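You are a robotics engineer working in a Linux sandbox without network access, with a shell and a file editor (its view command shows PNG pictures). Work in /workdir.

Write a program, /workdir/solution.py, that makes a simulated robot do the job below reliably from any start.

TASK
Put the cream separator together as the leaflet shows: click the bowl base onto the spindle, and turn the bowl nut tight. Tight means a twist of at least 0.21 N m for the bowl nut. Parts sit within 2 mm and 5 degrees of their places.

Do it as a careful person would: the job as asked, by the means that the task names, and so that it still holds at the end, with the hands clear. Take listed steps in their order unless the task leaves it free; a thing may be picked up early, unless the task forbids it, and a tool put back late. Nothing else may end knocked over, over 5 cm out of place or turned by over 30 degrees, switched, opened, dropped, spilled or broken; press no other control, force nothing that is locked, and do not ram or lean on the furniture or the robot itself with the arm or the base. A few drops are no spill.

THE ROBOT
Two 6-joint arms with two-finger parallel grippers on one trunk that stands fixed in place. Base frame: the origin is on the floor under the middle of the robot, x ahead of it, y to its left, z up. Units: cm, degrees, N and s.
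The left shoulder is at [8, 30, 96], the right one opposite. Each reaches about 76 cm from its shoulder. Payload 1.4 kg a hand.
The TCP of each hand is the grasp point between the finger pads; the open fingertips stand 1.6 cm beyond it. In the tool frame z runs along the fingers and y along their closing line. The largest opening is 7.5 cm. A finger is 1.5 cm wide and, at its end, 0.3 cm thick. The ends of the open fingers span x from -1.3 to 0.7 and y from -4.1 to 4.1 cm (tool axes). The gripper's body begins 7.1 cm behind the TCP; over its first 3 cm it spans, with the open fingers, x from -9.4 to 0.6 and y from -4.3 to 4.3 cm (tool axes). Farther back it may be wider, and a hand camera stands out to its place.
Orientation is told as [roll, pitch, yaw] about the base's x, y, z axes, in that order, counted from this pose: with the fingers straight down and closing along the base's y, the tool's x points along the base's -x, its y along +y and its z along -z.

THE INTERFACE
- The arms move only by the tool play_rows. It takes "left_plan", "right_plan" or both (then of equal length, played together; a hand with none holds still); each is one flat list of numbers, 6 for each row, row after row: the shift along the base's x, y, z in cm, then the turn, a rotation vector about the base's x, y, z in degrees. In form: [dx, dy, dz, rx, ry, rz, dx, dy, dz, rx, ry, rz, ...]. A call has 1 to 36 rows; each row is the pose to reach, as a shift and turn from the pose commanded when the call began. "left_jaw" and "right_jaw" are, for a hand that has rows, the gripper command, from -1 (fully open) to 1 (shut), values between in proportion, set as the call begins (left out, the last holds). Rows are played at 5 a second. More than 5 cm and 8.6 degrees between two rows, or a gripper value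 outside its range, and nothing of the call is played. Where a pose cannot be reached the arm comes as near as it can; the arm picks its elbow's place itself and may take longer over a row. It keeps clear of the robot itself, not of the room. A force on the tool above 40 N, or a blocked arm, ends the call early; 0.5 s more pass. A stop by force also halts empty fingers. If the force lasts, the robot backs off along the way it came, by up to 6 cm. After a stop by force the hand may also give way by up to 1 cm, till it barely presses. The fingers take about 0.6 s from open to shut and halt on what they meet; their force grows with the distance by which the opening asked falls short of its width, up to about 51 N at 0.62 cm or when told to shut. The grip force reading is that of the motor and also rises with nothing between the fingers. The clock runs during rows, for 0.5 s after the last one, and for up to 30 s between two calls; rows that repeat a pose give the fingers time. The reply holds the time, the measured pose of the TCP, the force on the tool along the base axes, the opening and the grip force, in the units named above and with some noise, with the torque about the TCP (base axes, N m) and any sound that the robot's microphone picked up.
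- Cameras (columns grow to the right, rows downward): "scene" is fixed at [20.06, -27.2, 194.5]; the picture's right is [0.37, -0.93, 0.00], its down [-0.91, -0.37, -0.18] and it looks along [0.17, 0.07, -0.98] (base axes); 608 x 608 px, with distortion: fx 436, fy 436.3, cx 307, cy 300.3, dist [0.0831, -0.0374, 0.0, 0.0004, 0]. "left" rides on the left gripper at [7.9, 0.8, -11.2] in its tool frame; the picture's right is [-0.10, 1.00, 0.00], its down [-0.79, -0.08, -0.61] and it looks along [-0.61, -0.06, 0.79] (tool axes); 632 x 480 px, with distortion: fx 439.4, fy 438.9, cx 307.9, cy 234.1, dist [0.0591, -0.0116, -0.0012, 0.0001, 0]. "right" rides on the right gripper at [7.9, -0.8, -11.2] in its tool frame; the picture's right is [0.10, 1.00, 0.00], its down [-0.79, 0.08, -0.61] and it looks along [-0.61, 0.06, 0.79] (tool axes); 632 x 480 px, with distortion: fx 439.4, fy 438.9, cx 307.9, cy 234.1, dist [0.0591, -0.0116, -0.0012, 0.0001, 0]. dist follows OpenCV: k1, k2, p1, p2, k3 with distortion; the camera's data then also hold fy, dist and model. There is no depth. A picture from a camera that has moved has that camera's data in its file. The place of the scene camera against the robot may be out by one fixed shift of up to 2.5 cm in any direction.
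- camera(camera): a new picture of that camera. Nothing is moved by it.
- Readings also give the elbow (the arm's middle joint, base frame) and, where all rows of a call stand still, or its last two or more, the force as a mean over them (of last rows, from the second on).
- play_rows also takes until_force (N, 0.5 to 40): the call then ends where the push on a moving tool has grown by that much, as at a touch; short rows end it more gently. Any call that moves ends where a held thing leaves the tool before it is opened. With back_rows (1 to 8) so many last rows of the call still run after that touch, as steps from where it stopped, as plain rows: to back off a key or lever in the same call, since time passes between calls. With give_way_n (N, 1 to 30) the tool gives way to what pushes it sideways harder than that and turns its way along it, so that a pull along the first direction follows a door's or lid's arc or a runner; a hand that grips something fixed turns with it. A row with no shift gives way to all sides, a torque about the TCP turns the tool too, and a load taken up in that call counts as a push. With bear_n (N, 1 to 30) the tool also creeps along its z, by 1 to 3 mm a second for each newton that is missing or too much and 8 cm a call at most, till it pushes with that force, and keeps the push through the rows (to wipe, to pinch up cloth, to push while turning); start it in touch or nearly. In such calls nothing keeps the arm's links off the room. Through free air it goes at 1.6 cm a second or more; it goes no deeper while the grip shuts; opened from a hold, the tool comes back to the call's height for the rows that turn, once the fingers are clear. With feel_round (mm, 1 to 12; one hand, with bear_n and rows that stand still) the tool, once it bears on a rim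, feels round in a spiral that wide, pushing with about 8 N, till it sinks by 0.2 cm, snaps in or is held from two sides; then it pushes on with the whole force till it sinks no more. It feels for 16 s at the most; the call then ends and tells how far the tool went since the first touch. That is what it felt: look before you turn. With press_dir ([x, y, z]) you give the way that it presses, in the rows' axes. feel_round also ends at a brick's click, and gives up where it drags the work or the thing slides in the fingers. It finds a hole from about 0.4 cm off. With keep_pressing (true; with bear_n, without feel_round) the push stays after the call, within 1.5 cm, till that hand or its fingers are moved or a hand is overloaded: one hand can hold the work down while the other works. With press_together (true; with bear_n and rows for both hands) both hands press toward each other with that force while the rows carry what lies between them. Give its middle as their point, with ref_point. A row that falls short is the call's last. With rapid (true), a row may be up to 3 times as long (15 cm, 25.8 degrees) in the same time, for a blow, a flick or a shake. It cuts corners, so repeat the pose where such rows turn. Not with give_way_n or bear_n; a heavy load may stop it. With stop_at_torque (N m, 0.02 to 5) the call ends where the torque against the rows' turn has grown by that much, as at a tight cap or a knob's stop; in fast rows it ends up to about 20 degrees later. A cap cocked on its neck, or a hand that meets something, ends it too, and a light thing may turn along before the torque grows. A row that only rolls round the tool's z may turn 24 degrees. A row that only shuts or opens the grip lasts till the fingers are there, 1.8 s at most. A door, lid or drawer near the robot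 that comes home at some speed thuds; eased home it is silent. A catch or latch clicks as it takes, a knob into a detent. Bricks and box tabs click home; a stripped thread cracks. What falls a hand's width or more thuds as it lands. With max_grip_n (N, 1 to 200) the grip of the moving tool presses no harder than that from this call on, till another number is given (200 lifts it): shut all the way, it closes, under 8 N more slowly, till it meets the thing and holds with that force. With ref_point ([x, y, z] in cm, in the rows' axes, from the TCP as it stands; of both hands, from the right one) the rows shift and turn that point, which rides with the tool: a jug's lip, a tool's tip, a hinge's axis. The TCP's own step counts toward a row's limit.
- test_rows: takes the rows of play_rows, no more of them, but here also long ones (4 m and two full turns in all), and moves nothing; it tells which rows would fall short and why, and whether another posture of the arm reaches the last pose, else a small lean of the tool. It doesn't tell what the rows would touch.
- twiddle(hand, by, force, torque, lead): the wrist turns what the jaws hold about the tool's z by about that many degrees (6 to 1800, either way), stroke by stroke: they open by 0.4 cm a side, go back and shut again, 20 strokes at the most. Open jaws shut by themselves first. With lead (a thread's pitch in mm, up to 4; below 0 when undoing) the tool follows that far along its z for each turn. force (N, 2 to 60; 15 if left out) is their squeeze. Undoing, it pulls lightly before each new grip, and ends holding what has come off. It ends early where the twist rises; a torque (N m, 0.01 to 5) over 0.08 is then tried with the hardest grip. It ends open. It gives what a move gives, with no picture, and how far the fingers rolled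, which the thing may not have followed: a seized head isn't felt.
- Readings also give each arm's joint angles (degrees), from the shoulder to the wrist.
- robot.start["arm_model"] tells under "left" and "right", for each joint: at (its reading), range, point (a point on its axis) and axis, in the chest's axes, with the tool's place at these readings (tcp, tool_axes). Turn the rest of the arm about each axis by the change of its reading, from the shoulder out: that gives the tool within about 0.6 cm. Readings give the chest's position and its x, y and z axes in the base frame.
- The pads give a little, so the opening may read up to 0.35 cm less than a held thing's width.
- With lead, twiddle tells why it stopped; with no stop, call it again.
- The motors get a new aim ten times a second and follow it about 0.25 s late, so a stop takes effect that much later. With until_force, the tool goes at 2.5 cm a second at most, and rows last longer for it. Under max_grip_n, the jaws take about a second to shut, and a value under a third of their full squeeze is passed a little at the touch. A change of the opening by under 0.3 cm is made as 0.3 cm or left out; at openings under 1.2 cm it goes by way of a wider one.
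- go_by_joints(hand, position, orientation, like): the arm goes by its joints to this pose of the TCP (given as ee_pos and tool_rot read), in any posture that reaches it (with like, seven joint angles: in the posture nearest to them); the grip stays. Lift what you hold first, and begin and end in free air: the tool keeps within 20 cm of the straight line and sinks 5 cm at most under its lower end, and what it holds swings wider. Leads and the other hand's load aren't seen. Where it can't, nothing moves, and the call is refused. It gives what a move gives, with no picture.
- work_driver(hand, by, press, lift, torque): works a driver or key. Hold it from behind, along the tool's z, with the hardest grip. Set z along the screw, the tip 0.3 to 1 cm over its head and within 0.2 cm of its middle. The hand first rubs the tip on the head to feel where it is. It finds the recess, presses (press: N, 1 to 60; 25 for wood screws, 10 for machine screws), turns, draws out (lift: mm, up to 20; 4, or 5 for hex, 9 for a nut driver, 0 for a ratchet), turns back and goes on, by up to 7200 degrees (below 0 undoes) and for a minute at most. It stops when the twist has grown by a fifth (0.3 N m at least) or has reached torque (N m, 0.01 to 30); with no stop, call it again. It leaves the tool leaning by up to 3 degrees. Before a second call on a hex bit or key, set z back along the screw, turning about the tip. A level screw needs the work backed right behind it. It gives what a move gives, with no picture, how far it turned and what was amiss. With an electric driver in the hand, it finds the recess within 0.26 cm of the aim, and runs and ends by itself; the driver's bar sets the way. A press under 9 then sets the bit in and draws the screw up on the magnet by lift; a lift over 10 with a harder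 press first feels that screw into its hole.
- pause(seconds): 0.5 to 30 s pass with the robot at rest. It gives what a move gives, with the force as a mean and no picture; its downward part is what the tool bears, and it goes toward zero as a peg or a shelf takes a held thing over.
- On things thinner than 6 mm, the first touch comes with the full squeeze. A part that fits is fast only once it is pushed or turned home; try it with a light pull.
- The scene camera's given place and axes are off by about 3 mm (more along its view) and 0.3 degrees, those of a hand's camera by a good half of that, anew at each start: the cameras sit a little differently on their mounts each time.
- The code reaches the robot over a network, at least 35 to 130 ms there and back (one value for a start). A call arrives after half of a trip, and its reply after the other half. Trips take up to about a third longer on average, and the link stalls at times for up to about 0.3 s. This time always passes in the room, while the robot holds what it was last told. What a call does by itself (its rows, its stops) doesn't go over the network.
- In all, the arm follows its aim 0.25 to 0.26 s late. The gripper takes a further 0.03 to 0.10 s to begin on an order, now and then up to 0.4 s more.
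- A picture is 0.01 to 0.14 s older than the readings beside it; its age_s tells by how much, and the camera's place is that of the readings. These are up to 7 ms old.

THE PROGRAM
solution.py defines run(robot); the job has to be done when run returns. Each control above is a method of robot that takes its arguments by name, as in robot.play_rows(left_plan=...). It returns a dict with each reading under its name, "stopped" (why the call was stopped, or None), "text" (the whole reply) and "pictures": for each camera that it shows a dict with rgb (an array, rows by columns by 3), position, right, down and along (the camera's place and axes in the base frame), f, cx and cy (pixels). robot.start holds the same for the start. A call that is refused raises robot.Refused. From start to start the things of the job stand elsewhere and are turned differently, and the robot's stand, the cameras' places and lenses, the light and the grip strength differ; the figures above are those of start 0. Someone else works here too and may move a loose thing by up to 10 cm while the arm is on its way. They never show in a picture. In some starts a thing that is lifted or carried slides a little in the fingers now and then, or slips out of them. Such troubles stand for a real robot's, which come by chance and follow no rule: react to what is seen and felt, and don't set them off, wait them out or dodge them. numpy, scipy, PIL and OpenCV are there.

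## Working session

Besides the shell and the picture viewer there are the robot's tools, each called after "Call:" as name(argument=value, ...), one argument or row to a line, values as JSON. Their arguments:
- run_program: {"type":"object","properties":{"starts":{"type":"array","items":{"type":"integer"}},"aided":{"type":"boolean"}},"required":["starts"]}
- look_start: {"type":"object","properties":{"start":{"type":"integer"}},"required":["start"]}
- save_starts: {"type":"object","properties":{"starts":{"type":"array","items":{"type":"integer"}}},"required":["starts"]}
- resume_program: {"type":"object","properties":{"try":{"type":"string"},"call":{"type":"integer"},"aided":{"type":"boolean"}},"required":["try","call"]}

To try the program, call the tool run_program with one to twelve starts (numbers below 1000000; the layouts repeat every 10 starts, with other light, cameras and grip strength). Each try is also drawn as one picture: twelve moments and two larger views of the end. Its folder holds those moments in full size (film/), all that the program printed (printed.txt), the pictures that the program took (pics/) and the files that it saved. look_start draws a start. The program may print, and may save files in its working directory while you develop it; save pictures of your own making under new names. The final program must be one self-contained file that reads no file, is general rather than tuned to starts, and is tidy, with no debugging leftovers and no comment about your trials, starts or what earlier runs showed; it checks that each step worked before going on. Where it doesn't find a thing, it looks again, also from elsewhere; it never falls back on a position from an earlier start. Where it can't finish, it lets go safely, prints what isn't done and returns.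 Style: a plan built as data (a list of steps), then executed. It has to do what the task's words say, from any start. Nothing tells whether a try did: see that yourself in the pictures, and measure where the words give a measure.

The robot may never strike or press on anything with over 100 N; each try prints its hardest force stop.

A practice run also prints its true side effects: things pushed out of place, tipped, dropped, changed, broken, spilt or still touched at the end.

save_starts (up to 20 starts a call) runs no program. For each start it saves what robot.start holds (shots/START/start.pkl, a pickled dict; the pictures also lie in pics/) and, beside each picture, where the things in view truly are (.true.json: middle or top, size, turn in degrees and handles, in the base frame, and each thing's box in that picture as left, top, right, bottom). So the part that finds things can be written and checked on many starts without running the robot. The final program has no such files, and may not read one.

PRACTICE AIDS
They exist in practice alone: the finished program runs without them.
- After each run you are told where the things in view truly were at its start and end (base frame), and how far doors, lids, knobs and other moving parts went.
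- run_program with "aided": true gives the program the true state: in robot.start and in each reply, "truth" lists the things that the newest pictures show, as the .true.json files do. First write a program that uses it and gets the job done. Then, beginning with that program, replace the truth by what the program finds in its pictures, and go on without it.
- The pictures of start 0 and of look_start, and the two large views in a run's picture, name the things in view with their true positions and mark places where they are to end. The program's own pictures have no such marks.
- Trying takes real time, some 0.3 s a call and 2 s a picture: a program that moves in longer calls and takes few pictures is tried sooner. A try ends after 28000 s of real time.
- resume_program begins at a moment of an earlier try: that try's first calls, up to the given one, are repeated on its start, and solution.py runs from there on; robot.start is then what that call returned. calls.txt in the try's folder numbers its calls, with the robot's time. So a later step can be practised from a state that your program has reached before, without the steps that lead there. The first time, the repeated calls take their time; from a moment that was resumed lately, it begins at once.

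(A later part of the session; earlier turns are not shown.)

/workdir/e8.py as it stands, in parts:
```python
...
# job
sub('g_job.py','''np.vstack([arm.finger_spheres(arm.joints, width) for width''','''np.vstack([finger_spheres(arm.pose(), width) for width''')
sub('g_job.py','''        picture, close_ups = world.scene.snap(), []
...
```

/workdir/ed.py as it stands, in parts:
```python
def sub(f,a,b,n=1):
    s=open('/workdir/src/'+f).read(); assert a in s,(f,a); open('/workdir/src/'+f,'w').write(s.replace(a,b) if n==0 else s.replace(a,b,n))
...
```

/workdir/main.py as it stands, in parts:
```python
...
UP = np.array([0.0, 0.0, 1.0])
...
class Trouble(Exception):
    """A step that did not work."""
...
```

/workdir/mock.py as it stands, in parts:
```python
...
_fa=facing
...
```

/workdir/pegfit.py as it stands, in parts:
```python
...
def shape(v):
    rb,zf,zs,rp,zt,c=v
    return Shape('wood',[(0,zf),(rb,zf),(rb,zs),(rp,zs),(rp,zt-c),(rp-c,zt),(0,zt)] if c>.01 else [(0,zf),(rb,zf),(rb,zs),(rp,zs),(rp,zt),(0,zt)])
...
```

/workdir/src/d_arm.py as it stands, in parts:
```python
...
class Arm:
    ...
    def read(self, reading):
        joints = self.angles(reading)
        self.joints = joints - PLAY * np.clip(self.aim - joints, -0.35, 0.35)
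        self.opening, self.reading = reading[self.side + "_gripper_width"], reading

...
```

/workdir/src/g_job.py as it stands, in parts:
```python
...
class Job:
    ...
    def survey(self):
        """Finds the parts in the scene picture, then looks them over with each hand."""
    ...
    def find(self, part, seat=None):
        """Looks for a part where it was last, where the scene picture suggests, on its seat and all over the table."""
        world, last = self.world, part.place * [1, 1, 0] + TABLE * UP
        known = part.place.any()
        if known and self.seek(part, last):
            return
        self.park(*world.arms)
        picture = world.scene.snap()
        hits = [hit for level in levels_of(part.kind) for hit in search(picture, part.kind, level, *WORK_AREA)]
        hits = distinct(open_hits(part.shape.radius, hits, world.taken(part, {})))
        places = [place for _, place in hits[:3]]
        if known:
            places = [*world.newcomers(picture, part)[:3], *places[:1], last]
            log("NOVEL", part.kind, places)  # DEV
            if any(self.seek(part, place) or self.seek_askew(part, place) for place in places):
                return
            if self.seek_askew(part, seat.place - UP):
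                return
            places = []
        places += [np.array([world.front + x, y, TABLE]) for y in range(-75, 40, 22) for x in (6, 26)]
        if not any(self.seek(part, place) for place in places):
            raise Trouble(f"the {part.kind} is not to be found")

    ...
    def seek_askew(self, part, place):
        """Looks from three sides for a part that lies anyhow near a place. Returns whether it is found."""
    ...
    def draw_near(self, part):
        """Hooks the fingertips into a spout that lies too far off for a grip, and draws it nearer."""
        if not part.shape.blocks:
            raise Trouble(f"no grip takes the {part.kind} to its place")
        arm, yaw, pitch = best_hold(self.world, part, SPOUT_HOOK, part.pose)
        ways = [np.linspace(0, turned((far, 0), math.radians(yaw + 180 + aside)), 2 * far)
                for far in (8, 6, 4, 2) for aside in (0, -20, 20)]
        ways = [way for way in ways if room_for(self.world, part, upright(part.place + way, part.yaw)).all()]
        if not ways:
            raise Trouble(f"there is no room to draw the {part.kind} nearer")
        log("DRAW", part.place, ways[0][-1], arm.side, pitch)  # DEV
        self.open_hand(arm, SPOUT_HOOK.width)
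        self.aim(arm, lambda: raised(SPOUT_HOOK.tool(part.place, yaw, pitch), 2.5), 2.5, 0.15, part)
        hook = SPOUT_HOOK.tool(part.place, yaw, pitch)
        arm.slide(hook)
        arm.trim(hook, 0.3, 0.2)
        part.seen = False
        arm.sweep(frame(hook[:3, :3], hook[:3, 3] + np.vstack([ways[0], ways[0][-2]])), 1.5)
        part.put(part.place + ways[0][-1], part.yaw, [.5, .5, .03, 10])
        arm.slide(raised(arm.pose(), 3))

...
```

```bash
cd /workdir; cat src/d_arm.py
```

```text
# ---------------------------------------------------------------- the arms

class Belief:
    """One Gaussian over everything uncertain: the arms' flaws, the scene camera's and the things' places."""

    def __init__(self):
        self.mean, self.cov = np.zeros(0), np.zeros((0, 0))

    def add(self, mean, cov):
        cells = np.arange(len(mean)) + len(self.mean)
        self.mean, self.cov = np.append(self.mean, mean), np.pad(self.cov, (0, len(mean)))
        self.cov[np.ix_(cells, cells)] = cov
        return cells

    def copy(self):
        return self.mean.copy(), self.cov.copy()

    def blur(self, cells, spread, keep=1.0):
        self.mean[cells] *= keep
        self.cov[cells] *= keep
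        self.cov[:, cells] *= keep
        self.cov[cells, cells] += np.square(spread)

    def set(self, cells, mean, spread, like=None):
        """Gives cells a new value that is as sure as other cells are, less a spread of its own."""
        self.cov[cells] = 0 if like is None else self.cov[like]
        self.cov[:, cells] = 0 if like is None else self.cov[:, like]
        self.mean[cells] = mean
        self.blur(cells, spread)


class Chain:
    """An arm's geometry.

    Its flaws are a shift and turn at each joint and at the tool, a drift of the tool, and how far the
    joints sag under the arm's weight.
    """
    WEIGHTS = ((1, 1.2), (2, 1.0), (3, 0.5), (5, 0.8))

    def __init__(self, start, side):
        model = start["arm_model"][side]
        chest = frame(squared_up(start["chest axes"]), start["chest position"])
        real = self.real = [i for i, axis in enumerate(model["axis"]) if any(axis)]
        self.home, self.limits = np.array(model["at"])[real], np.array(model["range"], float)[real]
        self.limits[2, 0] = max(self.limits[2, 0], 22)
        axes = np.array(model["axis"])[real] @ chest[:3, :3].T
        self.axes = axes / length(axes)[:, None]
        self.pivots = carry(chest, np.vstack([np.array(model["point"])[real], model["tcp"]]))
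        self.tool = frame(chest[:3, :3] @ squared_up(model["tool_axes"]), self.pivots[6])

    def doubt(self):
        """The covariance of the flaws before anything is seen."""
        cov = np.diag(np.square([.5, .5, .6, .7, .7, .7] + [.1, .1, .1, .25, .25, .25] * 5
                                + [.15, .15, .15, 1, 1, 1] + list(DRIFT) + [0, .12, .2, .5, .5, 0]))
        for i, axis in enumerate(self.axes):
            cov[6 * i + 3:6 * i + 6, 6 * i + 3:6 * i + 6] += np.outer(axis, axis) * 1.7 ** 2
        return cov

    def links(self, joints, flaws=None):
        """How the pieces before each joint, and the tool, are moved from where they are in the model."""
        def about(turn, pivot, shift=0):
            return frame(turn, pivot - turn @ pivot + shift)

        if flaws is not None:
            joints = joints + flaws[48:] * self.loads(joints)
            bends = flaws[:42].reshape(7, 6)
        turns = spin(self.axes * (joints - self.home)[..., None])
        motion, motions = np.broadcast_to(np.eye(4), joints.shape[:-1] + (4, 4)), []
        for i, pivot in enumerate(self.pivots):
            if flaws is not None:
                motion = motion @ about(spin(bends[i, 3:]), pivot, bends[i, :3])
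            motions.append(motion)
            if i < 6:
                motion = motion @ about(turns[..., i, :, :], pivot)
        return np.stack(motions, -3)

    def hinges(self, links):
        pivots = (links[..., :3, :3] @ self.pivots[..., None])[..., 0] + links[..., :3, 3]
        return pivots, (links[..., :6, :3, :3] @ self.axes[..., None])[..., 0]

    def loads(self, joints):
        """The torque of the arm's weight about each joint, N m."""
        pivots, axes = self.hinges(self.links(joints))
        total = 0
        for i, mass in self.WEIGHTS:
            levers = pivots[..., i:i + 2, :].mean(-2, keepdims=True) - pivots[..., :6, :]
            total = total + (np.cross(levers, -0.098 * mass * UP) * axes).sum(-1) * (np.arange(6) <= i)
        return total

    def pose(self, joints, flaws=None):
        pose = self.links(joints, flaws)[..., 6, :, :] @ self.tool
        return pose if flaws is None else nudged(pose, flaws[42:48])

    def rates(self, joints):
        """The tool's shift and turn for a degree of each joint, one joint to a row."""
        pivots, axes = self.hinges(self.links(joints))
        return np.concatenate([np.radians(np.cross(axes, pivots[..., 6:, :] - pivots[..., :6, :])), axes], -1)

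    def flaw_rates(self, joints, flaws):
        """How each flaw shifts and turns the tool about the base's origin, one flaw to a row."""
        links = self.links(joints, flaws)
        pivots, axes = self.hinges(links)
        rows = []
        for turn, pivot in zip([*links[:, :3, :3], np.eye(3)], [*pivots, pivots[6]]):
            rows += [np.c_[turn.T, np.zeros((3, 3))], np.c_[np.radians(np.cross(pivot, turn.T)), turn.T]]
        rows.append(np.c_[np.radians(np.cross(pivots[:6], axes)), axes] * self.loads(joints)[:, None])
        return np.vstack(rows)

    def solve(self, poses, seed, flaws=None):
        """The joints for tool poses, and how far short they fall."""
        joints = np.broadcast_to(seed, poses.shape[:-2] + (6,)).astype(float)
        weight = np.array([1, 1, 1, .35, .35, .35])
        for _ in range(25):
            miss = step_between(self.pose(joints, flaws), poses) * weight
            if length(miss).max() < 1e-3:
                break
            rates = self.rates(joints) * weight
            normal = rates @ np.swapaxes(rates, -1, -2) + 1e-4 * np.eye(6)
            step = np.linalg.solve(normal, rates @ miss[..., None])[..., 0]
            held = (joints <= self.limits[:, 0]) & (step < 0) | (joints >= self.limits[:, 1]) & (step > 0)
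            step = np.linalg.solve(normal + 1e3 * held[..., None] * np.eye(6), rates @ miss[..., None])[..., 0]
            step /= np.maximum(np.abs(step).max(-1, keepdims=True) / 25, 1)
            joints = np.clip(joints + step, *self.limits.T)
        return joints, length(miss)


DRIFT = np.array([.05, .05, .05, .1, .1, .1])
LAG = np.array([.46, .81, .31, .39, .40, .33])      # degrees by which friction keeps each joint behind
PLAY = np.array([.6, 0, 0, 0, 0, 0])                # the share of that lag which a joint's reading hides
MOST_BIAS = np.array([1.6, 1.6, 1.6, 5, 4, 4])      # the most that a joint is aimed off to make up for its sag
STIFFNESS = np.array([80, 80, 80, 10, 10, 10])      # N m for a radian
SIDEWAYS = [0, 4, 5]                                # the joints that rest while the tool goes up or down
FULL_OPENING = 7.5
# A finger in the tool frame, with y counted from its pad: its outline as the hand's camera sees it ...
FINGER_LINES = [[(.71, 2.37, -5), (.70, .74, -1.1), (.70, .26, 1.6), (.69, 0, 1.59)],
                [(-.44, 0, 1.6), (-1.73, 0, .12), (-3.66, 0, -2.8)]]
# ... and its sections: z, least x and thickness. Its greatest x is the same all along.
FINGER_SECTIONS = np.array([(1.6, -.5, .28), (0, -2, .55), (-1.1, -3.1, .75), (-2.8, -4.8, 1.45), (-4.6, -9, 2.2),
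                            (-6.2, -9, 2.6)])
FINGER_BACK = 0.7


def finger_points(opening, heights, across):
    """Points round both fingers' sections at heights along the tool's z: finger, height, point, xyz."""
    back, thickness = (np.interp(heights, FINGER_SECTIONS[::-1, 0], FINGER_SECTIONS[::-1, i]) for i in (1, 2))
    corners = [np.stack(np.broadcast_arrays(x, opening / 2 + y, heights), -1)
               for x in np.linspace(FINGER_BACK, back, across) for y in (0, thickness)]
    return np.stack(corners, 1) * np.array([[1, 1, 1], [1, -1, 1]])[:, None, None]


def finger_spheres(tools, opening):
    """Spheres that hold the fingers, for each pose of the tool."""
    points = finger_points(opening, np.r_[1.6:-1.5:-.5, -2:-6.3:-.7], 8).reshape(-1, 3)
    return spheres_at(carry(tools, points), 0.02 * (1.6 - points[:, 2]))


class Stopped(Trouble):
    """A move that the robot ended early."""


class Arm:
    """One arm with its camera. Poses are true ones, as far as the belief knows the arm's flaws."""

    def __init__(self, robot, side, belief):
        self.robot, self.side, self.belief = robot, side, belief
        self.chain = Chain(robot.start, side)
        self.cells = belief.add(np.zeros(54), self.chain.doubt())
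        self.aim = self.wish = self.looked = self.angles(robot.start)
        self.read(robot.start)
        self.mount = np.linalg.inv(self.told(robot.start)) @ Picture(robot.start["pictures"][side]).pose
        self.fingers, self.finger_fits = np.eye(4), []
        self.ways, self.bias = np.zeros((2, 6))
        self.load, self.hold, self.slipped = None, None, False

    @property
    def flaws(self):
        return self.belief.mean[self.cells]

    @property
    def foot(self):
        """The point of the tool that has to be in place: the foot of its load, or else the TCP."""
        return self.hold[:3, 3] if self.load else np.zeros(3)

    def told(self, reading):
        axes = Rotation.from_euler("xyz", reading[self.side + "_tool_rot"], degrees=True).as_matrix()
        return frame(axes @ FINGERS_DOWN, reading[self.side + "_ee_pos"])

    def angles(self, reading):
        """The joints in a reading, as finely as the tool's pose tells them."""
        return self.chain.solve(self.told(reading), np.array(reading[self.side + "_joint angles"])[self.chain.real])[0]

    def read(self, reading):
        joints = self.angles(reading)
        self.joints = joints - PLAY * np.clip(self.aim - joints, -0.35, 0.35)
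        self.opening, self.reading = reading[self.side + "_gripper_width"], reading

    def pose(self, joints=None):
        return self.chain.pose(self.joints if joints is None else joints, self.flaws) @ self.fingers

    def azimuth(self, place):
        return bearing(place - self.chain.pivots[0])

    def distance(self, place):
        return length((place - self.chain.pivots[0])[..., :2])

    def solve(self, poses):
        seed = np.tile([0., 30, 80, 30, 90, 0], poses.shape[:-2] + (1,))
        away = poses[..., :3, 3] - self.chain.pivots[0]
        seed[..., 0] = np.degrees(np.arctan2(away[..., 1], away[..., 0])) * self.chain.axes[0, 2]
        return self.chain.solve(poses @ np.linalg.inv(self.fingers), seed, self.flaws)

    def reaches(self, poses):
        """The joints for poses, and which of these lie well within the arm's range."""
        joints, short = self.solve(poses)
        room = np.minimum(joints - self.chain.limits[:, 0], self.chain.limits[:, 1] - joints).min(-1)
        return joints, (short < 0.02) & (room > 6)

    # The camera

    def camera_pose(self):
        return self.chain.pose(self.joints, self.flaws) @ self.mount

    def camera_rates(self):
        return self.chain.flaw_rates(self.joints, self.flaws)

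    def snap(self):
        """A new picture, with the gripper marked in it."""
        picture = Picture(self.robot.camera(camera=self.side)["pictures"][self.side])
        keep = math.exp(-length(self.joints - self.looked) / 25)
        self.belief.blur(self.cells[42:48], DRIFT * math.sqrt(1.3 - keep ** 2), keep)
        self.belief.blur(self.cells[5:6], 0.08)
        self.looked = self.joints
        picture.pose = self.mount
        if self.load is None and len(self.finger_fits) < 6:
            self.find_fingers(picture)
        for finger in carry(self.fingers, finger_points(self.opening, FINGER_SECTIONS[:, 0], 2)):
            for pair in zip(finger, finger[1:]):
                picture.cover(np.vstack(pair), 3)
        rail = np.array([[FINGER_BACK, y, z] for y in (-7, 7) for z in (-6.0, -9.5)])
        picture.cover(carry(self.fingers, rail), 4)
        picture.pose = self.camera_pose()
        return picture

    def find_fingers(self, picture):
        """Measures where the fingers truly are before the camera."""
        rows = []
        for line, side in itertools.product(FINGER_LINES, (1, -1)):
            ends = (np.array(line) + [0, self.opening / 2, 0]) * [1, side, 1]
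            for start, end in zip(ends, ends[1:]):
                count = max(3, int(length(end - start) / 0.12))
                places = start + np.outer((np.arange(count) + 0.5) / count, end - start)
                rows.append(np.stack(np.broadcast_arrays(places, end - start), 1))
        outline, firmness = np.concatenate(rows), np.diag(1 / np.square([.2, .2, .2, .05, .05, .05]))
        pose = self.fingers
        for reach in (12, 9, 6, 4, 3, 2, 2):
            info, draw, share = picture.pull(placed(outline, pose), reach, pose[:3, 3])
            pose = nudged(pose, np.linalg.solve(info + firmness, draw - firmness @ step_between(np.eye(4), pose)))
        if share > 0.55:
            self.finger_fits.append(step_between(np.eye(4), pose))
            self.fingers = nudged(np.eye(4), np.median(self.finger_fits, 0))

    def hand_spheres(self, tools):
        """Spheres that hold the palm, the camera on its rod and the wrist, for each pose of the tool."""
        palm = [(x, y, -7.2, 1.0) for x in np.arange(-8.6, 0.1, 1.2) for y in np.arange(-4.8, 4.9, 1.2)]
        wrist = [(-4.4, 0, z, 5.5) for z in (-12.5, -16, -20, -24)]
        rod = [(*(self.mount[:3, 3] * [share, share, 1]), 1.2) for share in (0, .2, .4, .6, .8)]
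        hand = np.vstack([palm, wrist, rod, [*self.mount[:3, 3], 2.4]])
        return spheres_at(carry(tools, hand[:, :3]), hand[:, 3])

    def forearm_spheres(self, joints):
        pivots = self.chain.hinges(self.chain.links(joints, self.flaws))[0]
        return spheres_at(np.linspace(pivots[..., 2, :], pivots[..., 3, :], 7, axis=-2), 5.0)

    def body_spheres(self, joints):
        return np.concatenate([self.hand_spheres(self.pose(joints)), self.forearm_spheres(joints)], -2)

    def spheres(self, joints):
        """Spheres that hold the arm and its load."""
        parts = [finger_spheres(self.pose(joints), self.opening), self.body_spheres(joints)]
        if self.load:
            parts.append(spheres_at(carry(self.pose(joints) @ self.hold, self.load.shape.hull()), 0.0))
        return np.concatenate(parts, -2)

    # Moves

    def play(self, path, strains=0, **options):
        """Plays rows of joint angles, each sent ahead by the lag that friction will cause."""
        aims = []
        for joints in path:
            self.ways = np.clip(self.ways + (joints - self.wish) / 0.15, -1, 1)
            self.wish = joints
            aims.append(joints + LAG * self.ways + self.bias)
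        aims = np.array(aims) + strains
        for first in range(0, len(aims), 36):
            self.send(aims[first:first + 36], **options)

    def send(self, aims, **options):
        rows = step_between(self.chain.pose(self.aim), self.chain.pose(aims))
        try:
            reading = self.robot.play_rows(**{self.side + "_plan": rows.ravel().tolist()}, **options)
        except self.robot.Refused as refusal:
            self.wish = self.aim
            raise Trouble(f"a move was refused: {refusal}") from refusal
        short = "out of reach" in reading["text"]
        why = reading["stopped"] or short and "a pose was out of reach"
        self.aim = self.angles(reading) if why else aims[-1]
        self.read(reading)
        if why:
            self.wish, self.ways = self.aim, np.zeros(6)
            self.slipped |= "left the tool" in why
            log("   SHORT" if short else "   ", [line for line in self.reading["text"].splitlines() if "reach" in line])  # DEV
            if short:
                with suppress(self.robot.Refused):
                    self.read(self.robot.go_by_joints(
                        hand=self.side, position=reading[self.side + "_ee_pos"],
                        orientation=reading[self.side + "_tool_rot"], like=reading[self.side + "_joint angles"]))
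            raise Stopped(why)

    def ramp(self, stations, pace=3.0):
        """Rows through joint stations, no more than the pace in centimetres apart."""
        rows = []
        for start, end in zip(stations, stations[1:]):
            way = np.abs(end - start) @ length(self.chain.rates((start + end) / 2)[:, :3])
            turn = np.abs(end - start).sum()
            poses = self.chain.pose(np.linspace(start, end, 2 + int(max(way / 8, turn / 15))))
            steps = step_between(poses[:-1], poses[1:])
            longest = max(length(steps[:, :3]).max(), length(steps[:, 3:]).max() / 2)
            rows += list(np.linspace(start, end, 1 + max(1, math.ceil(longest * len(steps) / pace)))[1:])
        return np.array(rows)

    def run_up(self, pose):
        """The joints from which the tool comes down to a pose with every joint well under way."""
        goal, above = self.solve(raised(pose, np.array([0, 2.5])))[0]
        lead = above - goal
        lead[SIDEWAYS] = -1
        return goal + np.sign(lead) * np.maximum(np.abs(lead), 1.4)

    def station(self, pose, below):
        """The joints for a pose, with the resting ones set for a height below it, as they will not follow."""
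        goal, lower = self.solve(raised(pose, np.array([0, -below])))[0]
        goal[SIDEWAYS] = lower[SIDEWAYS]
        return goal

    def miss(self, goal):
        """How far the foot is from where the joints of the goal would put it; height counts less."""
        return length((carry(self.pose(), self.foot) - carry(self.pose(goal), self.foot)) * [1, 1, 0.25])

    def settle(self, pose, below, within_cm):
        """Comes to a pose from above, again and again, till the foot is truly over its place."""
        goal, start = self.station(pose, below), self.run_up(pose)
        for attempt in range(8):
            self.play(np.vstack([self.ramp([self.wish, start], 1.5), np.linspace(start, goal, 6), goal]))
            error = np.clip(goal - self.joints, -1, 1)
            log("   settle", carry(self.pose(), self.foot) - carry(self.pose(goal), self.foot), "err", error, "bias", self.bias)  # DEV
            if self.miss(goal) < within_cm * (1 + 0.12 * attempt):
                break
            self.learn(error * max(0.8 - 0.2 * attempt, 0.35))

    def learn(self, error):
        self.bias = np.clip(self.bias + error, -MOST_BIAS, MOST_BIAS)

    def slide(self, *goals, pace=0.5):
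        """Goes straight up or down through poses, with the resting joints slack."""
        poses = [self.pose(self.wish)]
        for goal in goals:
            way = step_between(poses[-1], goal)
            count = max(2, math.ceil(length(way[:3]) / pace))
            poses += list(nudged(poses[-1], np.outer(np.minimum(np.arange(1, count + 2) / count, 1), way)))
        path = self.solve(np.array(poses[1:]))[0]
        path[:, SIDEWAYS] = self.wish[SIDEWAYS]
        self.ways[SIDEWAYS] = 0
        self.play(path)

    def offset(self, pose):
        """How far the foot is from where the pose would have it: outward, to the left and up."""
        return (carry(self.pose(), self.foot) - carry(pose, self.foot)) @ spin(UP * self.azimuth(pose[:3, 3]))

    def trim(self, pose, within_cm, height_cm):
        """Bobs straight up and down again till the foot is neither too far out nor too high or low."""
        for attempt in range(6):
            out, _, up = self.offset(pose)
            log("   trim", self.offset(pose), "err", self.wish - self.joints)  # DEV
            if max(abs(out) / within_cm, abs(up) / height_cm) < 1 + 0.15 * attempt:
                break
            error = np.clip(self.wish - self.joints, -1, 1)
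            error[SIDEWAYS] = 0
            self.learn(0.4 * error)
            self.slide(raised(pose, 1.5), pose, pace=0.4)

    def jaws(self, opening, force=200, rows=2):
        """Sets the fingers to an opening, pressing no harder than the force."""
        command = float(np.clip(1 - 2 * opening / FULL_OPENING, -1, 1))
        self.send(np.tile(self.aim, (rows, 1)), max_grip_n=force, **{self.side + "_jaw": command})

    def strain(self, joints, push):
        """How far beyond its place each joint must be aimed for the tool to push down with a force."""
        return -np.degrees(np.degrees(self.chain.rates(joints)[..., 2]) / 100 * push / STIFFNESS)

    def press(self, force, sink=0):
        """Pushes straight down on what the tool touches, up to a force, and eases off where that may have sunk to."""
        rest = self.solve(raised(self.pose(self.wish), -sink))[0]
        strain = self.strain(rest, force)
        count = len(self.ramp([self.wish, rest + strain], 1.8))
        rising, falling = np.linspace(0, 1, count + 1)[1:], np.linspace(1, 0, count // 2 + 2)
        path = np.vstack([self.wish + np.outer(rising, rest - self.wish), np.tile(rest, (len(falling) + 1, 1))])
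        with suppress(Stopped):
            self.play(path, np.outer([*rising, *falling, 0], strain))

    def sweep(self, poses, push=0, **options):
        """Goes through poses that lie close together, pushing down on the way."""
        path = self.solve(poses)[0]
        path = np.vstack([self.ramp([self.wish, path[0]], 1.5), path, path[-1], path[-1]])
        pushes = np.full((len(path), 1), float(push))
        pushes[[0, -1]] *= [[0.5], [0]]
        self.play(path, self.strain(path, pushes), **options)

    def twist(self, point):
        """The torque that the tool meets about an upright axis through a point, against a clockwise turn."""
        lever = (self.pose()[:3, 3] - point) / 100
        return self.reading[self.side + "_torque"][2] + np.cross(lever, self.reading[self.side + "_ft_force"])[2]
```

```bash
cd /workdir; cat mock.py; echo ------; cat cfg.py; echo ------; cat devrun.py; echo -----; cat devpre.py; cat lg.sh
```

```text
import pickle,time,sys,copy,os
import main
from main import *
main.LAG[:]=0; main.PLAY[:]=0
DEV['pics']=False; main.dev_picture=lambda *a:None; main.dev_state=lambda *a,**k:None
class Refused(Exception): pass
class Mock:
    Refused=Refused
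    def __init__(s,st,scene):
        s.start=st; s.scene=scene; s.r=dict(st); s.t=0; s.job=None
        s.ch={h:Chain(st,h) for h in HANDS}; s.q={h:s.ch[h].home for h in HANDS}
        s.cmd={h:frame(Rotation.from_euler("xyz",st[h+"_tool_rot"],degrees=True).as_matrix()@FINGERS_DOWN,st[h+"_ee_pos"]) for h in HANDS}
    def play_rows(s,**k):
        DEV['calls']+=1
        h='left' if 'left_plan' in k else 'right'; rows=np.array(k[h+'_plan']).reshape(-1,6)
        assert len(rows)<=36
        P=nudged(s.cmd[h],rows); d=step_between(np.concatenate([s.cmd[h][None],P[:-1]]),P)
        if length(d[:,:3]).max()>5 or length(d[:,3:]).max()>8.6: raise Refused('row %s'%d.round(1))
        s.cmd[h]=P[-1]; s.t+=len(rows)/5+.7
        r=s.r=dict(s.r); r['text']='heard: snap'; r['stopped']=None
        r[h+'_ee_pos']=P[-1][:3,3].tolist(); r[h+'_tool_rot']=Rotation.from_matrix(P[-1][:3,:3]@FINGERS_DOWN).as_euler('xyz',degrees=True).tolist()
        for p in P: s.q[h]=s.ch[h].solve(p,s.q[h])[0]
        r[h+'_joint angles']=np.insert(s.q[h],2,0).tolist()
        if h+'_jaw' in k: r[h+'_gripper_width']=max((1-k[h+'_jaw'])/2*7.5, GRIPS[DEV['kind']].width if k[h+'_jaw']==1 else 0)
        if 'stop_at_torque' in k:
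            nut=s.job.world.standing('bowl nut')
            if nut:
                s.job.world.belief.mean[nut[0].cells[2]]=max(nut[0].place[2]-.3,90.7); r[h+'_torque']=[0,0,.4*(nut[0].place[2]<90.75)]
        return r
    def camera(s,camera):
        DEV['calls']+=1; s.t+=1
        return {'pictures':{camera:s.scene if camera=='scene' else s.start['pictures'][camera]}}
def study(self,picture,camera,trust=1,rough=True): return {t:.8 for t in self.outlines(picture,self.standing())}, .8
Picture.tint=lambda *a:1; World.study=study; Arm.find_fingers=lambda *a:None
Picture.measure=lambda self,shape,guess,*a:(guess,.8)
_fa=facing
main.facing=lambda p,s,pl,about=0,span=180: _fa(p,s,pl) if span==180 else about
def spot(self,picture,part,centre,shares): part.standing=True; shares[part]=.8
World.spot=spot
_let=Job.let_go
def let_go(self,leg):
    part=leg.arm.load; _let(self,leg)
    if part.kind=='cone disc': self.world.belief.mean[part.cells[2]]=leg.site.place[2]
    if part.kind=='bowl seal': self.world.belief.mean[part.cells[2]]=leg.site.place[2]+.6
Job.let_go=let_go
_ins=Job.inspect
def inspect(self,arm,part,site):
    ok=_ins(self,arm,part,site)
    if part.kind=='bowl seal' and part.miss[2]>.3: part.miss[3]=8
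    return ok
Job.inspect=inspect
for s in map(int,sys.argv[1:]):
    os.makedirs(f'v/m{s}',exist_ok=True); DEV.update(dir=f'v/m{s}',file=None,calls=0)
    st,out=pickle.load(open(f'runs/010_start{s}/log.pkl','rb'))
    R=Mock(st,out[0][2]['pictures']['scene']); job=R.job=Job(R); t0=time.time()
    tr={x['name']:np.array(x['centre']) for x in out[0][2]['truth']}
    _so=share_out
    def so(wanted,hits):
        G=_so(wanted,hits); off=np.append(np.median([tr[k][:2]-pl[:2] for k,pl in G if k in tr and k not in('cone disc','skim spout','cream spout','drive unit')],0),0)
        job.world.belief.mean[job.world.scene.cells[:3]]=off; so.off=off
        return G
    main.share_out=so
    _en=World.enter
    def study0(self,picture,camera,trust=1,rough=True):
        if not rough:
            for t in self.things: self.belief.mean[t.cells[:3]]+=so.off
        return study(self,picture,camera)
    World.study=study0
    job.survey()
    for step in [PLAN[i] for i in eval(os.environ.get('STEPS','range(20)'))]:
        DEV['kind']=step.kind
        try: job.fit(step)
        except Trouble as e: print(s,'FAILED',step.kind,e)
    job.park(*job.world.arms)
    print(s,'cpu',round(time.time()-t0),'sim',round(R.t),'calls',DEV['calls'],flush=True)
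------
STEPS=[]
def test(job):
    w=job.world; rng=np.random.default_rng(int(abs(w.drive.place[0])*1000))
    real=itertools.product
    for kind in ("bowl base","milk distributor","top disc","bowl hood","tank stopper"):
        step=replace([s for s in PLAN if s.kind==kind][0],onto="drive unit"); part=w.standing(kind)[0]
        try:
            leg=plan_leg(w,part,job.seat_of(step),15); arm=leg.arm
            job.take(part,leg)
            goal=None
            for site in empty_spots(w,part,[arm],46):
                for swing in rng.permutation([-50,-25,0,25,50]):
                    tool=pitched(site.place,arm.azimuth(site.place)+swing,-25); pose=tool@arm.hold
                    hull=carry(pose,part.shape.hull()); tool[:2,3]+=site.place[:2]-hull[:,:2].mean(0); tool[2,3]+=TABLE+1.5-hull[:,2].min()
                    for up in range(6):
                        j,ok=arm.reaches(raised(tool,up)[None])
                        if goal is None and ok[0] and clearance(arm.spheres(j),w.bodies(part))[0]>1: goal=raised(tool,up)
            job.travel(arm,arm.run_up(goal)); arm.settle(goal,0,1.0)
            log("DROP",kind,(arm.pose()@arm.hold)[:3,3],tilt_of(arm.pose()@arm.hold))
            arm.jaws(7.5); part.put((arm.pose()@arm.hold)[:3,3],0,[3,3,3,10]); part.standing=False; arm.load=None
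            arm.slide(raised(arm.pose(),9)); dev_state(job)
        except Exception:
            log("SETUP FAILED",traceback.format_exc()); print(kind,"setup failed")
            for a in w.arms: job.free(a)
            continue
        legs=0
        for attempt in range(5):
            try:
                if not (part.standing and part.seen):
                    itertools.product=lambda *a,**k: [] if isinstance(a[0],range) and a[0]==range(-75,40,22) else real(*a,**k)
                    job.find(part)
                if not part.fallen: break
                legs+=1; job.move_on(part,step,1)
            except Trouble as t:
                log("TROUBLE",t); print(kind,t)
                for a in w.arms: job.free(a)
                if "not to be seen standing" in str(t) or "no grip" in str(t): break
        itertools.product=real
        log("RESULT",kind,part.standing,part.fallen,legs); print(kind,"standing",part.standing,"fallen",part.fallen,"legs",legs)
------
class DevRobot:
    def __init__(self, robot):
        self.r, self.start, self.Refused = robot, robot.start, robot.Refused
        self.tape = open("tape.pkl", "wb")
    def __getattr__(self, name):
        def call(**kw):
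            DEV["calls"] += 1
            r = getattr(self.r, name)(**kw)
            DEV["t"] = r.get("time_s", DEV["t"])
            if r.get("truth"): DEV["truth"] = {t["name"]: t for t in r["truth"]}
            if r.get("stopped"): log("   STOPPED", r["stopped"])
            heard = [l for l in r["text"].splitlines() if any(w in l.lower() for w in ("sound", "heard", "click", "thud", "crack"))]
            if heard: log("   HEARD", heard)
            pickle.dump((DEV["calls"], name, kw, r), self.tape); self.tape.flush()
            return r
        return call
def run(robot):
    resumed = robot.start.get("time_s", 0) > 1
    robot = DEV["robot"] = DevRobot(robot); t = time.time()
    cfg = {}; exec(open("/workdir/cfg.py").read(), globals(), cfg)
    globals().update(cfg.get("SET", {}))
    try:
        first = 0
        if resumed:
            s = dev_load(*cfg["RESUME"]); job, first = s["job"], s["step"]
            if "resume" in cfg:
                first = cfg["resume"](robot, job, s)
        else:
            job = Job(robot); job.survey()
        if "test" in cfg:
            cfg["test"](job)
        for i in [i for i in cfg.get("STEPS", range(20)) if i >= first]:
            DEV["step"] = i; dev_state(job); job.fit(PLAN[i])
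        job.park(*job.world.arms); dev_state(job); print("all done")
    except Exception:
        log(traceback.format_exc()); print(traceback.format_exc()[-200:])
    print("real", round(time.time() - t), "cpu", round(time.process_time()), "calls", DEV["calls"], "pics", DEV["n"])
-----

# ---------------------------------------------------------------- DEV
import pickle, time, os, traceback
np.set_printoptions(precision=2, suppress=True, linewidth=220)
DEV = {"n": 0, "file": None, "pics": True, "t": 0, "calls": 0, "dir": "."}
def log(*a):
    if DEV["file"] is None:
        DEV["file"] = open(DEV["dir"] + "/log.txt", "w")
    print("%d|p%d" % (DEV["calls"], DEV["n"]), *[round(float(x), 2) if isinstance(x, (float, np.floating)) else x for x in a], file=DEV["file"], flush=True)
def dev_shares(shares):
    return " ".join("%s%d" % (t.kind.split()[0 if "spout" in t.kind or "top" == t.kind[:3] else -1][:4], s * 100) for t, s in shares.items())
def dev_picture(world, picture, extra=()):
    DEV["n"] += 1
    with open(DEV["dir"] + "/poses.pkl", "ab") as f:
        pickle.dump((DEV["calls"], DEV["n"], picture.pose, picture.free[::2, ::2].tobytes() if 0 else None, [(t.kind, t.pose, t.fitted) for t in world.standing()],
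                     [(a.side, a.pose(), a.opening, a.load and a.load.kind, a.hold) for a in world.arms]), f)
    if not DEV["pics"]:
        return
    im = cv2.resize(np.ascontiguousarray(picture.rgb[..., ::-1]), None, fx=2, fy=2, interpolation=cv2.INTER_CUBIC)
    def dots(points, colour):
        for x, y in picture.project(points) * 2 + .5:
            cv2.circle(im, (int(x * 8), int(y * 8)), 6, colour, -1, cv2.LINE_AA, 3)
    for thing, outline in world.outlines(picture, world.standing()).items():
        dots(placed(outline, thing.pose)[:, 0], (0, 255, 0))
    held = [(a.load.shape, a.pose() @ a.hold) for a in world.arms if a.load]
    for shape, pose in held + list(extra):
        dots(placed(picture.outline(shape, pose, []), pose)[:, 0], (255, 0, 255))
    os.makedirs(DEV["dir"] + "/dev", exist_ok=True)
    cv2.imwrite(DEV["dir"] + "/dev/%03d.jpg" % DEV["n"], im, [cv2.IMWRITE_JPEG_QUALITY, 80])
class DevPickler(pickle.Pickler):
    def persistent_id(self, o):
        if o is DEV.get("robot"): return "robot"
        if isinstance(o, type) and globals().get(o.__name__) is o: return "class:" + o.__name__
        if isinstance(o, Shape): return "shape:" + [k for k, v in SHAPES.items() if v is o][0]
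class DevUnpickler(pickle.Unpickler):
    def persistent_load(self, p):
        return DEV.get("robot") if p == "robot" else globals()[p[6:]] if p[:6] == "class:" else SHAPES[p[6:]]
def dev_state(job, **more):
    os.makedirs(DEV["dir"] + "/state", exist_ok=True)
    with open(DEV["dir"] + "/state/%04d.pkl" % DEV["calls"], "wb") as f:
        DevPickler(f, 2).dump(dict(job=job, n=DEV["n"], step=DEV.get("step"), **more))
    log("   state", DEV["calls"])
def dev_load(run, call):
    import glob
    s = DevUnpickler(open(glob.glob("/workdir/runs/%s*/state/%04d.pkl" % (run, call))[0], "rb")).load()
    DEV["calls"], DEV["n"], DEV["step"] = call, s["n"], s["step"]
    for a in s["job"].world.arms: a.__dict__.pop("strain", None); a.chain.real = [0, 1, 3, 4, 5, 6]
    return s
def dev_truth(world, part, pose):
    T = DEV.get("truth") or {}
    out = []
    below = [(t.kind, t.pose) for t in world.standing() if t.fitted and t is not part and t.kind in ("bowl guard", "skim spout", "cream spout", "float chamber", "milk float", "milk tank")]
    for kind, p in [(part.kind, pose)] + below[-6:]:
        e = carry(p, UP * SHAPES[kind].height / 2) - np.append(world.drive.place[:2], 0)
        name = kind.split()[0 if "spout" in kind else -1]
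        if kind in T and kind != "cone disc":
            t = T[kind]; c = np.array(t["centre"], float); yaw = float(t["yaw"])
            c[:2] -= {"skim spout": 2.715, "cream spout": 2.065}.get(kind, 0) * np.array([math.cos(math.radians(yaw)), math.sin(math.radians(yaw))])
            out.append("%s est %s true %s t%s%s" % (name, np.round(e, 2), np.round(c, 2), t["tilt"], " yaw %.1f/%.1f" % (bearing(p[:, 0]) - world.drive.yaw, yaw) if "spout" in kind else ""))
        else:
            out.append("%s est %s" % (name, np.round(e, 2)))
    if T: log("   TRUTH", " | ".join(out))
#!/bin/bash
# lg.sh run from to : short log
awk -F'|' -v a=${2:-0} -v b=${3:-99999} '$1+0>=a && $1+0<=b' runs/$1*/log.txt | grep -v -E "route 1 |state|plan " | sed -E -e 's/ +/ /g' -e 's/\[ /[/g' -e 's/(^|[^0-9])0\./\1./g' | cut -c1-${W:-150}
```

```bash
cd /workdir; cat ed.py build.py; ls runs | tail -30; cat > e9.py <<'EOF'
from ed import *
sub('g_job.py','''            if self.seek_askew(part, seat.place - UP):
                return
''','''            if seat and self.seek_askew(part, seat.place - UP):
                return
''')
sub('g_job.py','''        if not part.shape.blocks:
            raise Trouble(f"no grip takes the {part.kind} to its place")''','''        if part.askew or not part.shape.blocks:
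            part.seen = False
            raise Trouble(f"no grip takes the {part.kind} to its place")''')
EOF
python3 e9.py; python3 build.py
python3 - <<'EOF'
s=open('/workdir/mock.py').read()
s=s.replace("main.facing=lambda p,s,pl,about=0,span=180: _fa(p,s,pl) if span==180 else about","main.facing=lambda p,s,pl,span=180: _fa(p,s,pl) if span==180 else 0")
s=s.replace("for s in map(int,sys.argv[1:]):\n    os.makedirs","def boot(s):\n    os.makedirs")
s=s.replace("    job.survey()\n    for step","    job.survey()\n    return job,R,t0\nfor s in map(int,sys.argv[1:] if __name__=='__main__' else []):\n    job,R,t0=boot(s)\n    for step")
open('/workdir/mock.py','w').write(s)
EOF
(OMP_NUM_THREADS=1 python3 mock.py 20 & OMP_NUM_THREADS=1 python3 mock.py 25; wait) 2>&1 | tail -20
```

```text
def sub(f,a,b,n=1):
    s=open('/workdir/src/'+f).read(); assert a in s,(f,a); open('/workdir/src/'+f,'w').write(s.replace(a,b) if n==0 else s.replace(a,b,n))
def between(f,a,b,new):
    s=open('/workdir/src/'+f).read(); i=s.index(a); j=s.index(b,i) if b else len(s); open('/workdir/src/'+f,'w').write(s[:i]+new+s[j:])
import glob,re,sys
src=''.join(open(f).read() for f in sorted(glob.glob('/workdir/src/*.py'))).rstrip()+'\n'
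open('/workdir/main.py','w').write(src+open('/workdir/devpre.py').read())
if 'dev' in sys.argv: open('/workdir/solution.py','w').write(src+open('/workdir/devpre.py').read()+open('/workdir/devrun.py').read())
if 'final' in sys.argv: open('/workdir/solution.py','w').write(''.join(l for l in src.splitlines(True) if not l.rstrip().endswith('# DEV')))
026_start88
026_start89
027_start100
027_start101
027_start90
027_start91
027_start92
027_start93
027_start94
027_start95
027_start96
027_start97
027_start98
027_start99
028_start99
029_start99
030_start92
030_start94
030_start97
030_start98
031_start102
031_start103
031_start104
031_start105
031_start106
031_start107
031_start108
031_start109
031_start110
031_start111
20 cpu 89 sim 1095 calls 488
25 cpu 107 sim 1217 calls 521
```

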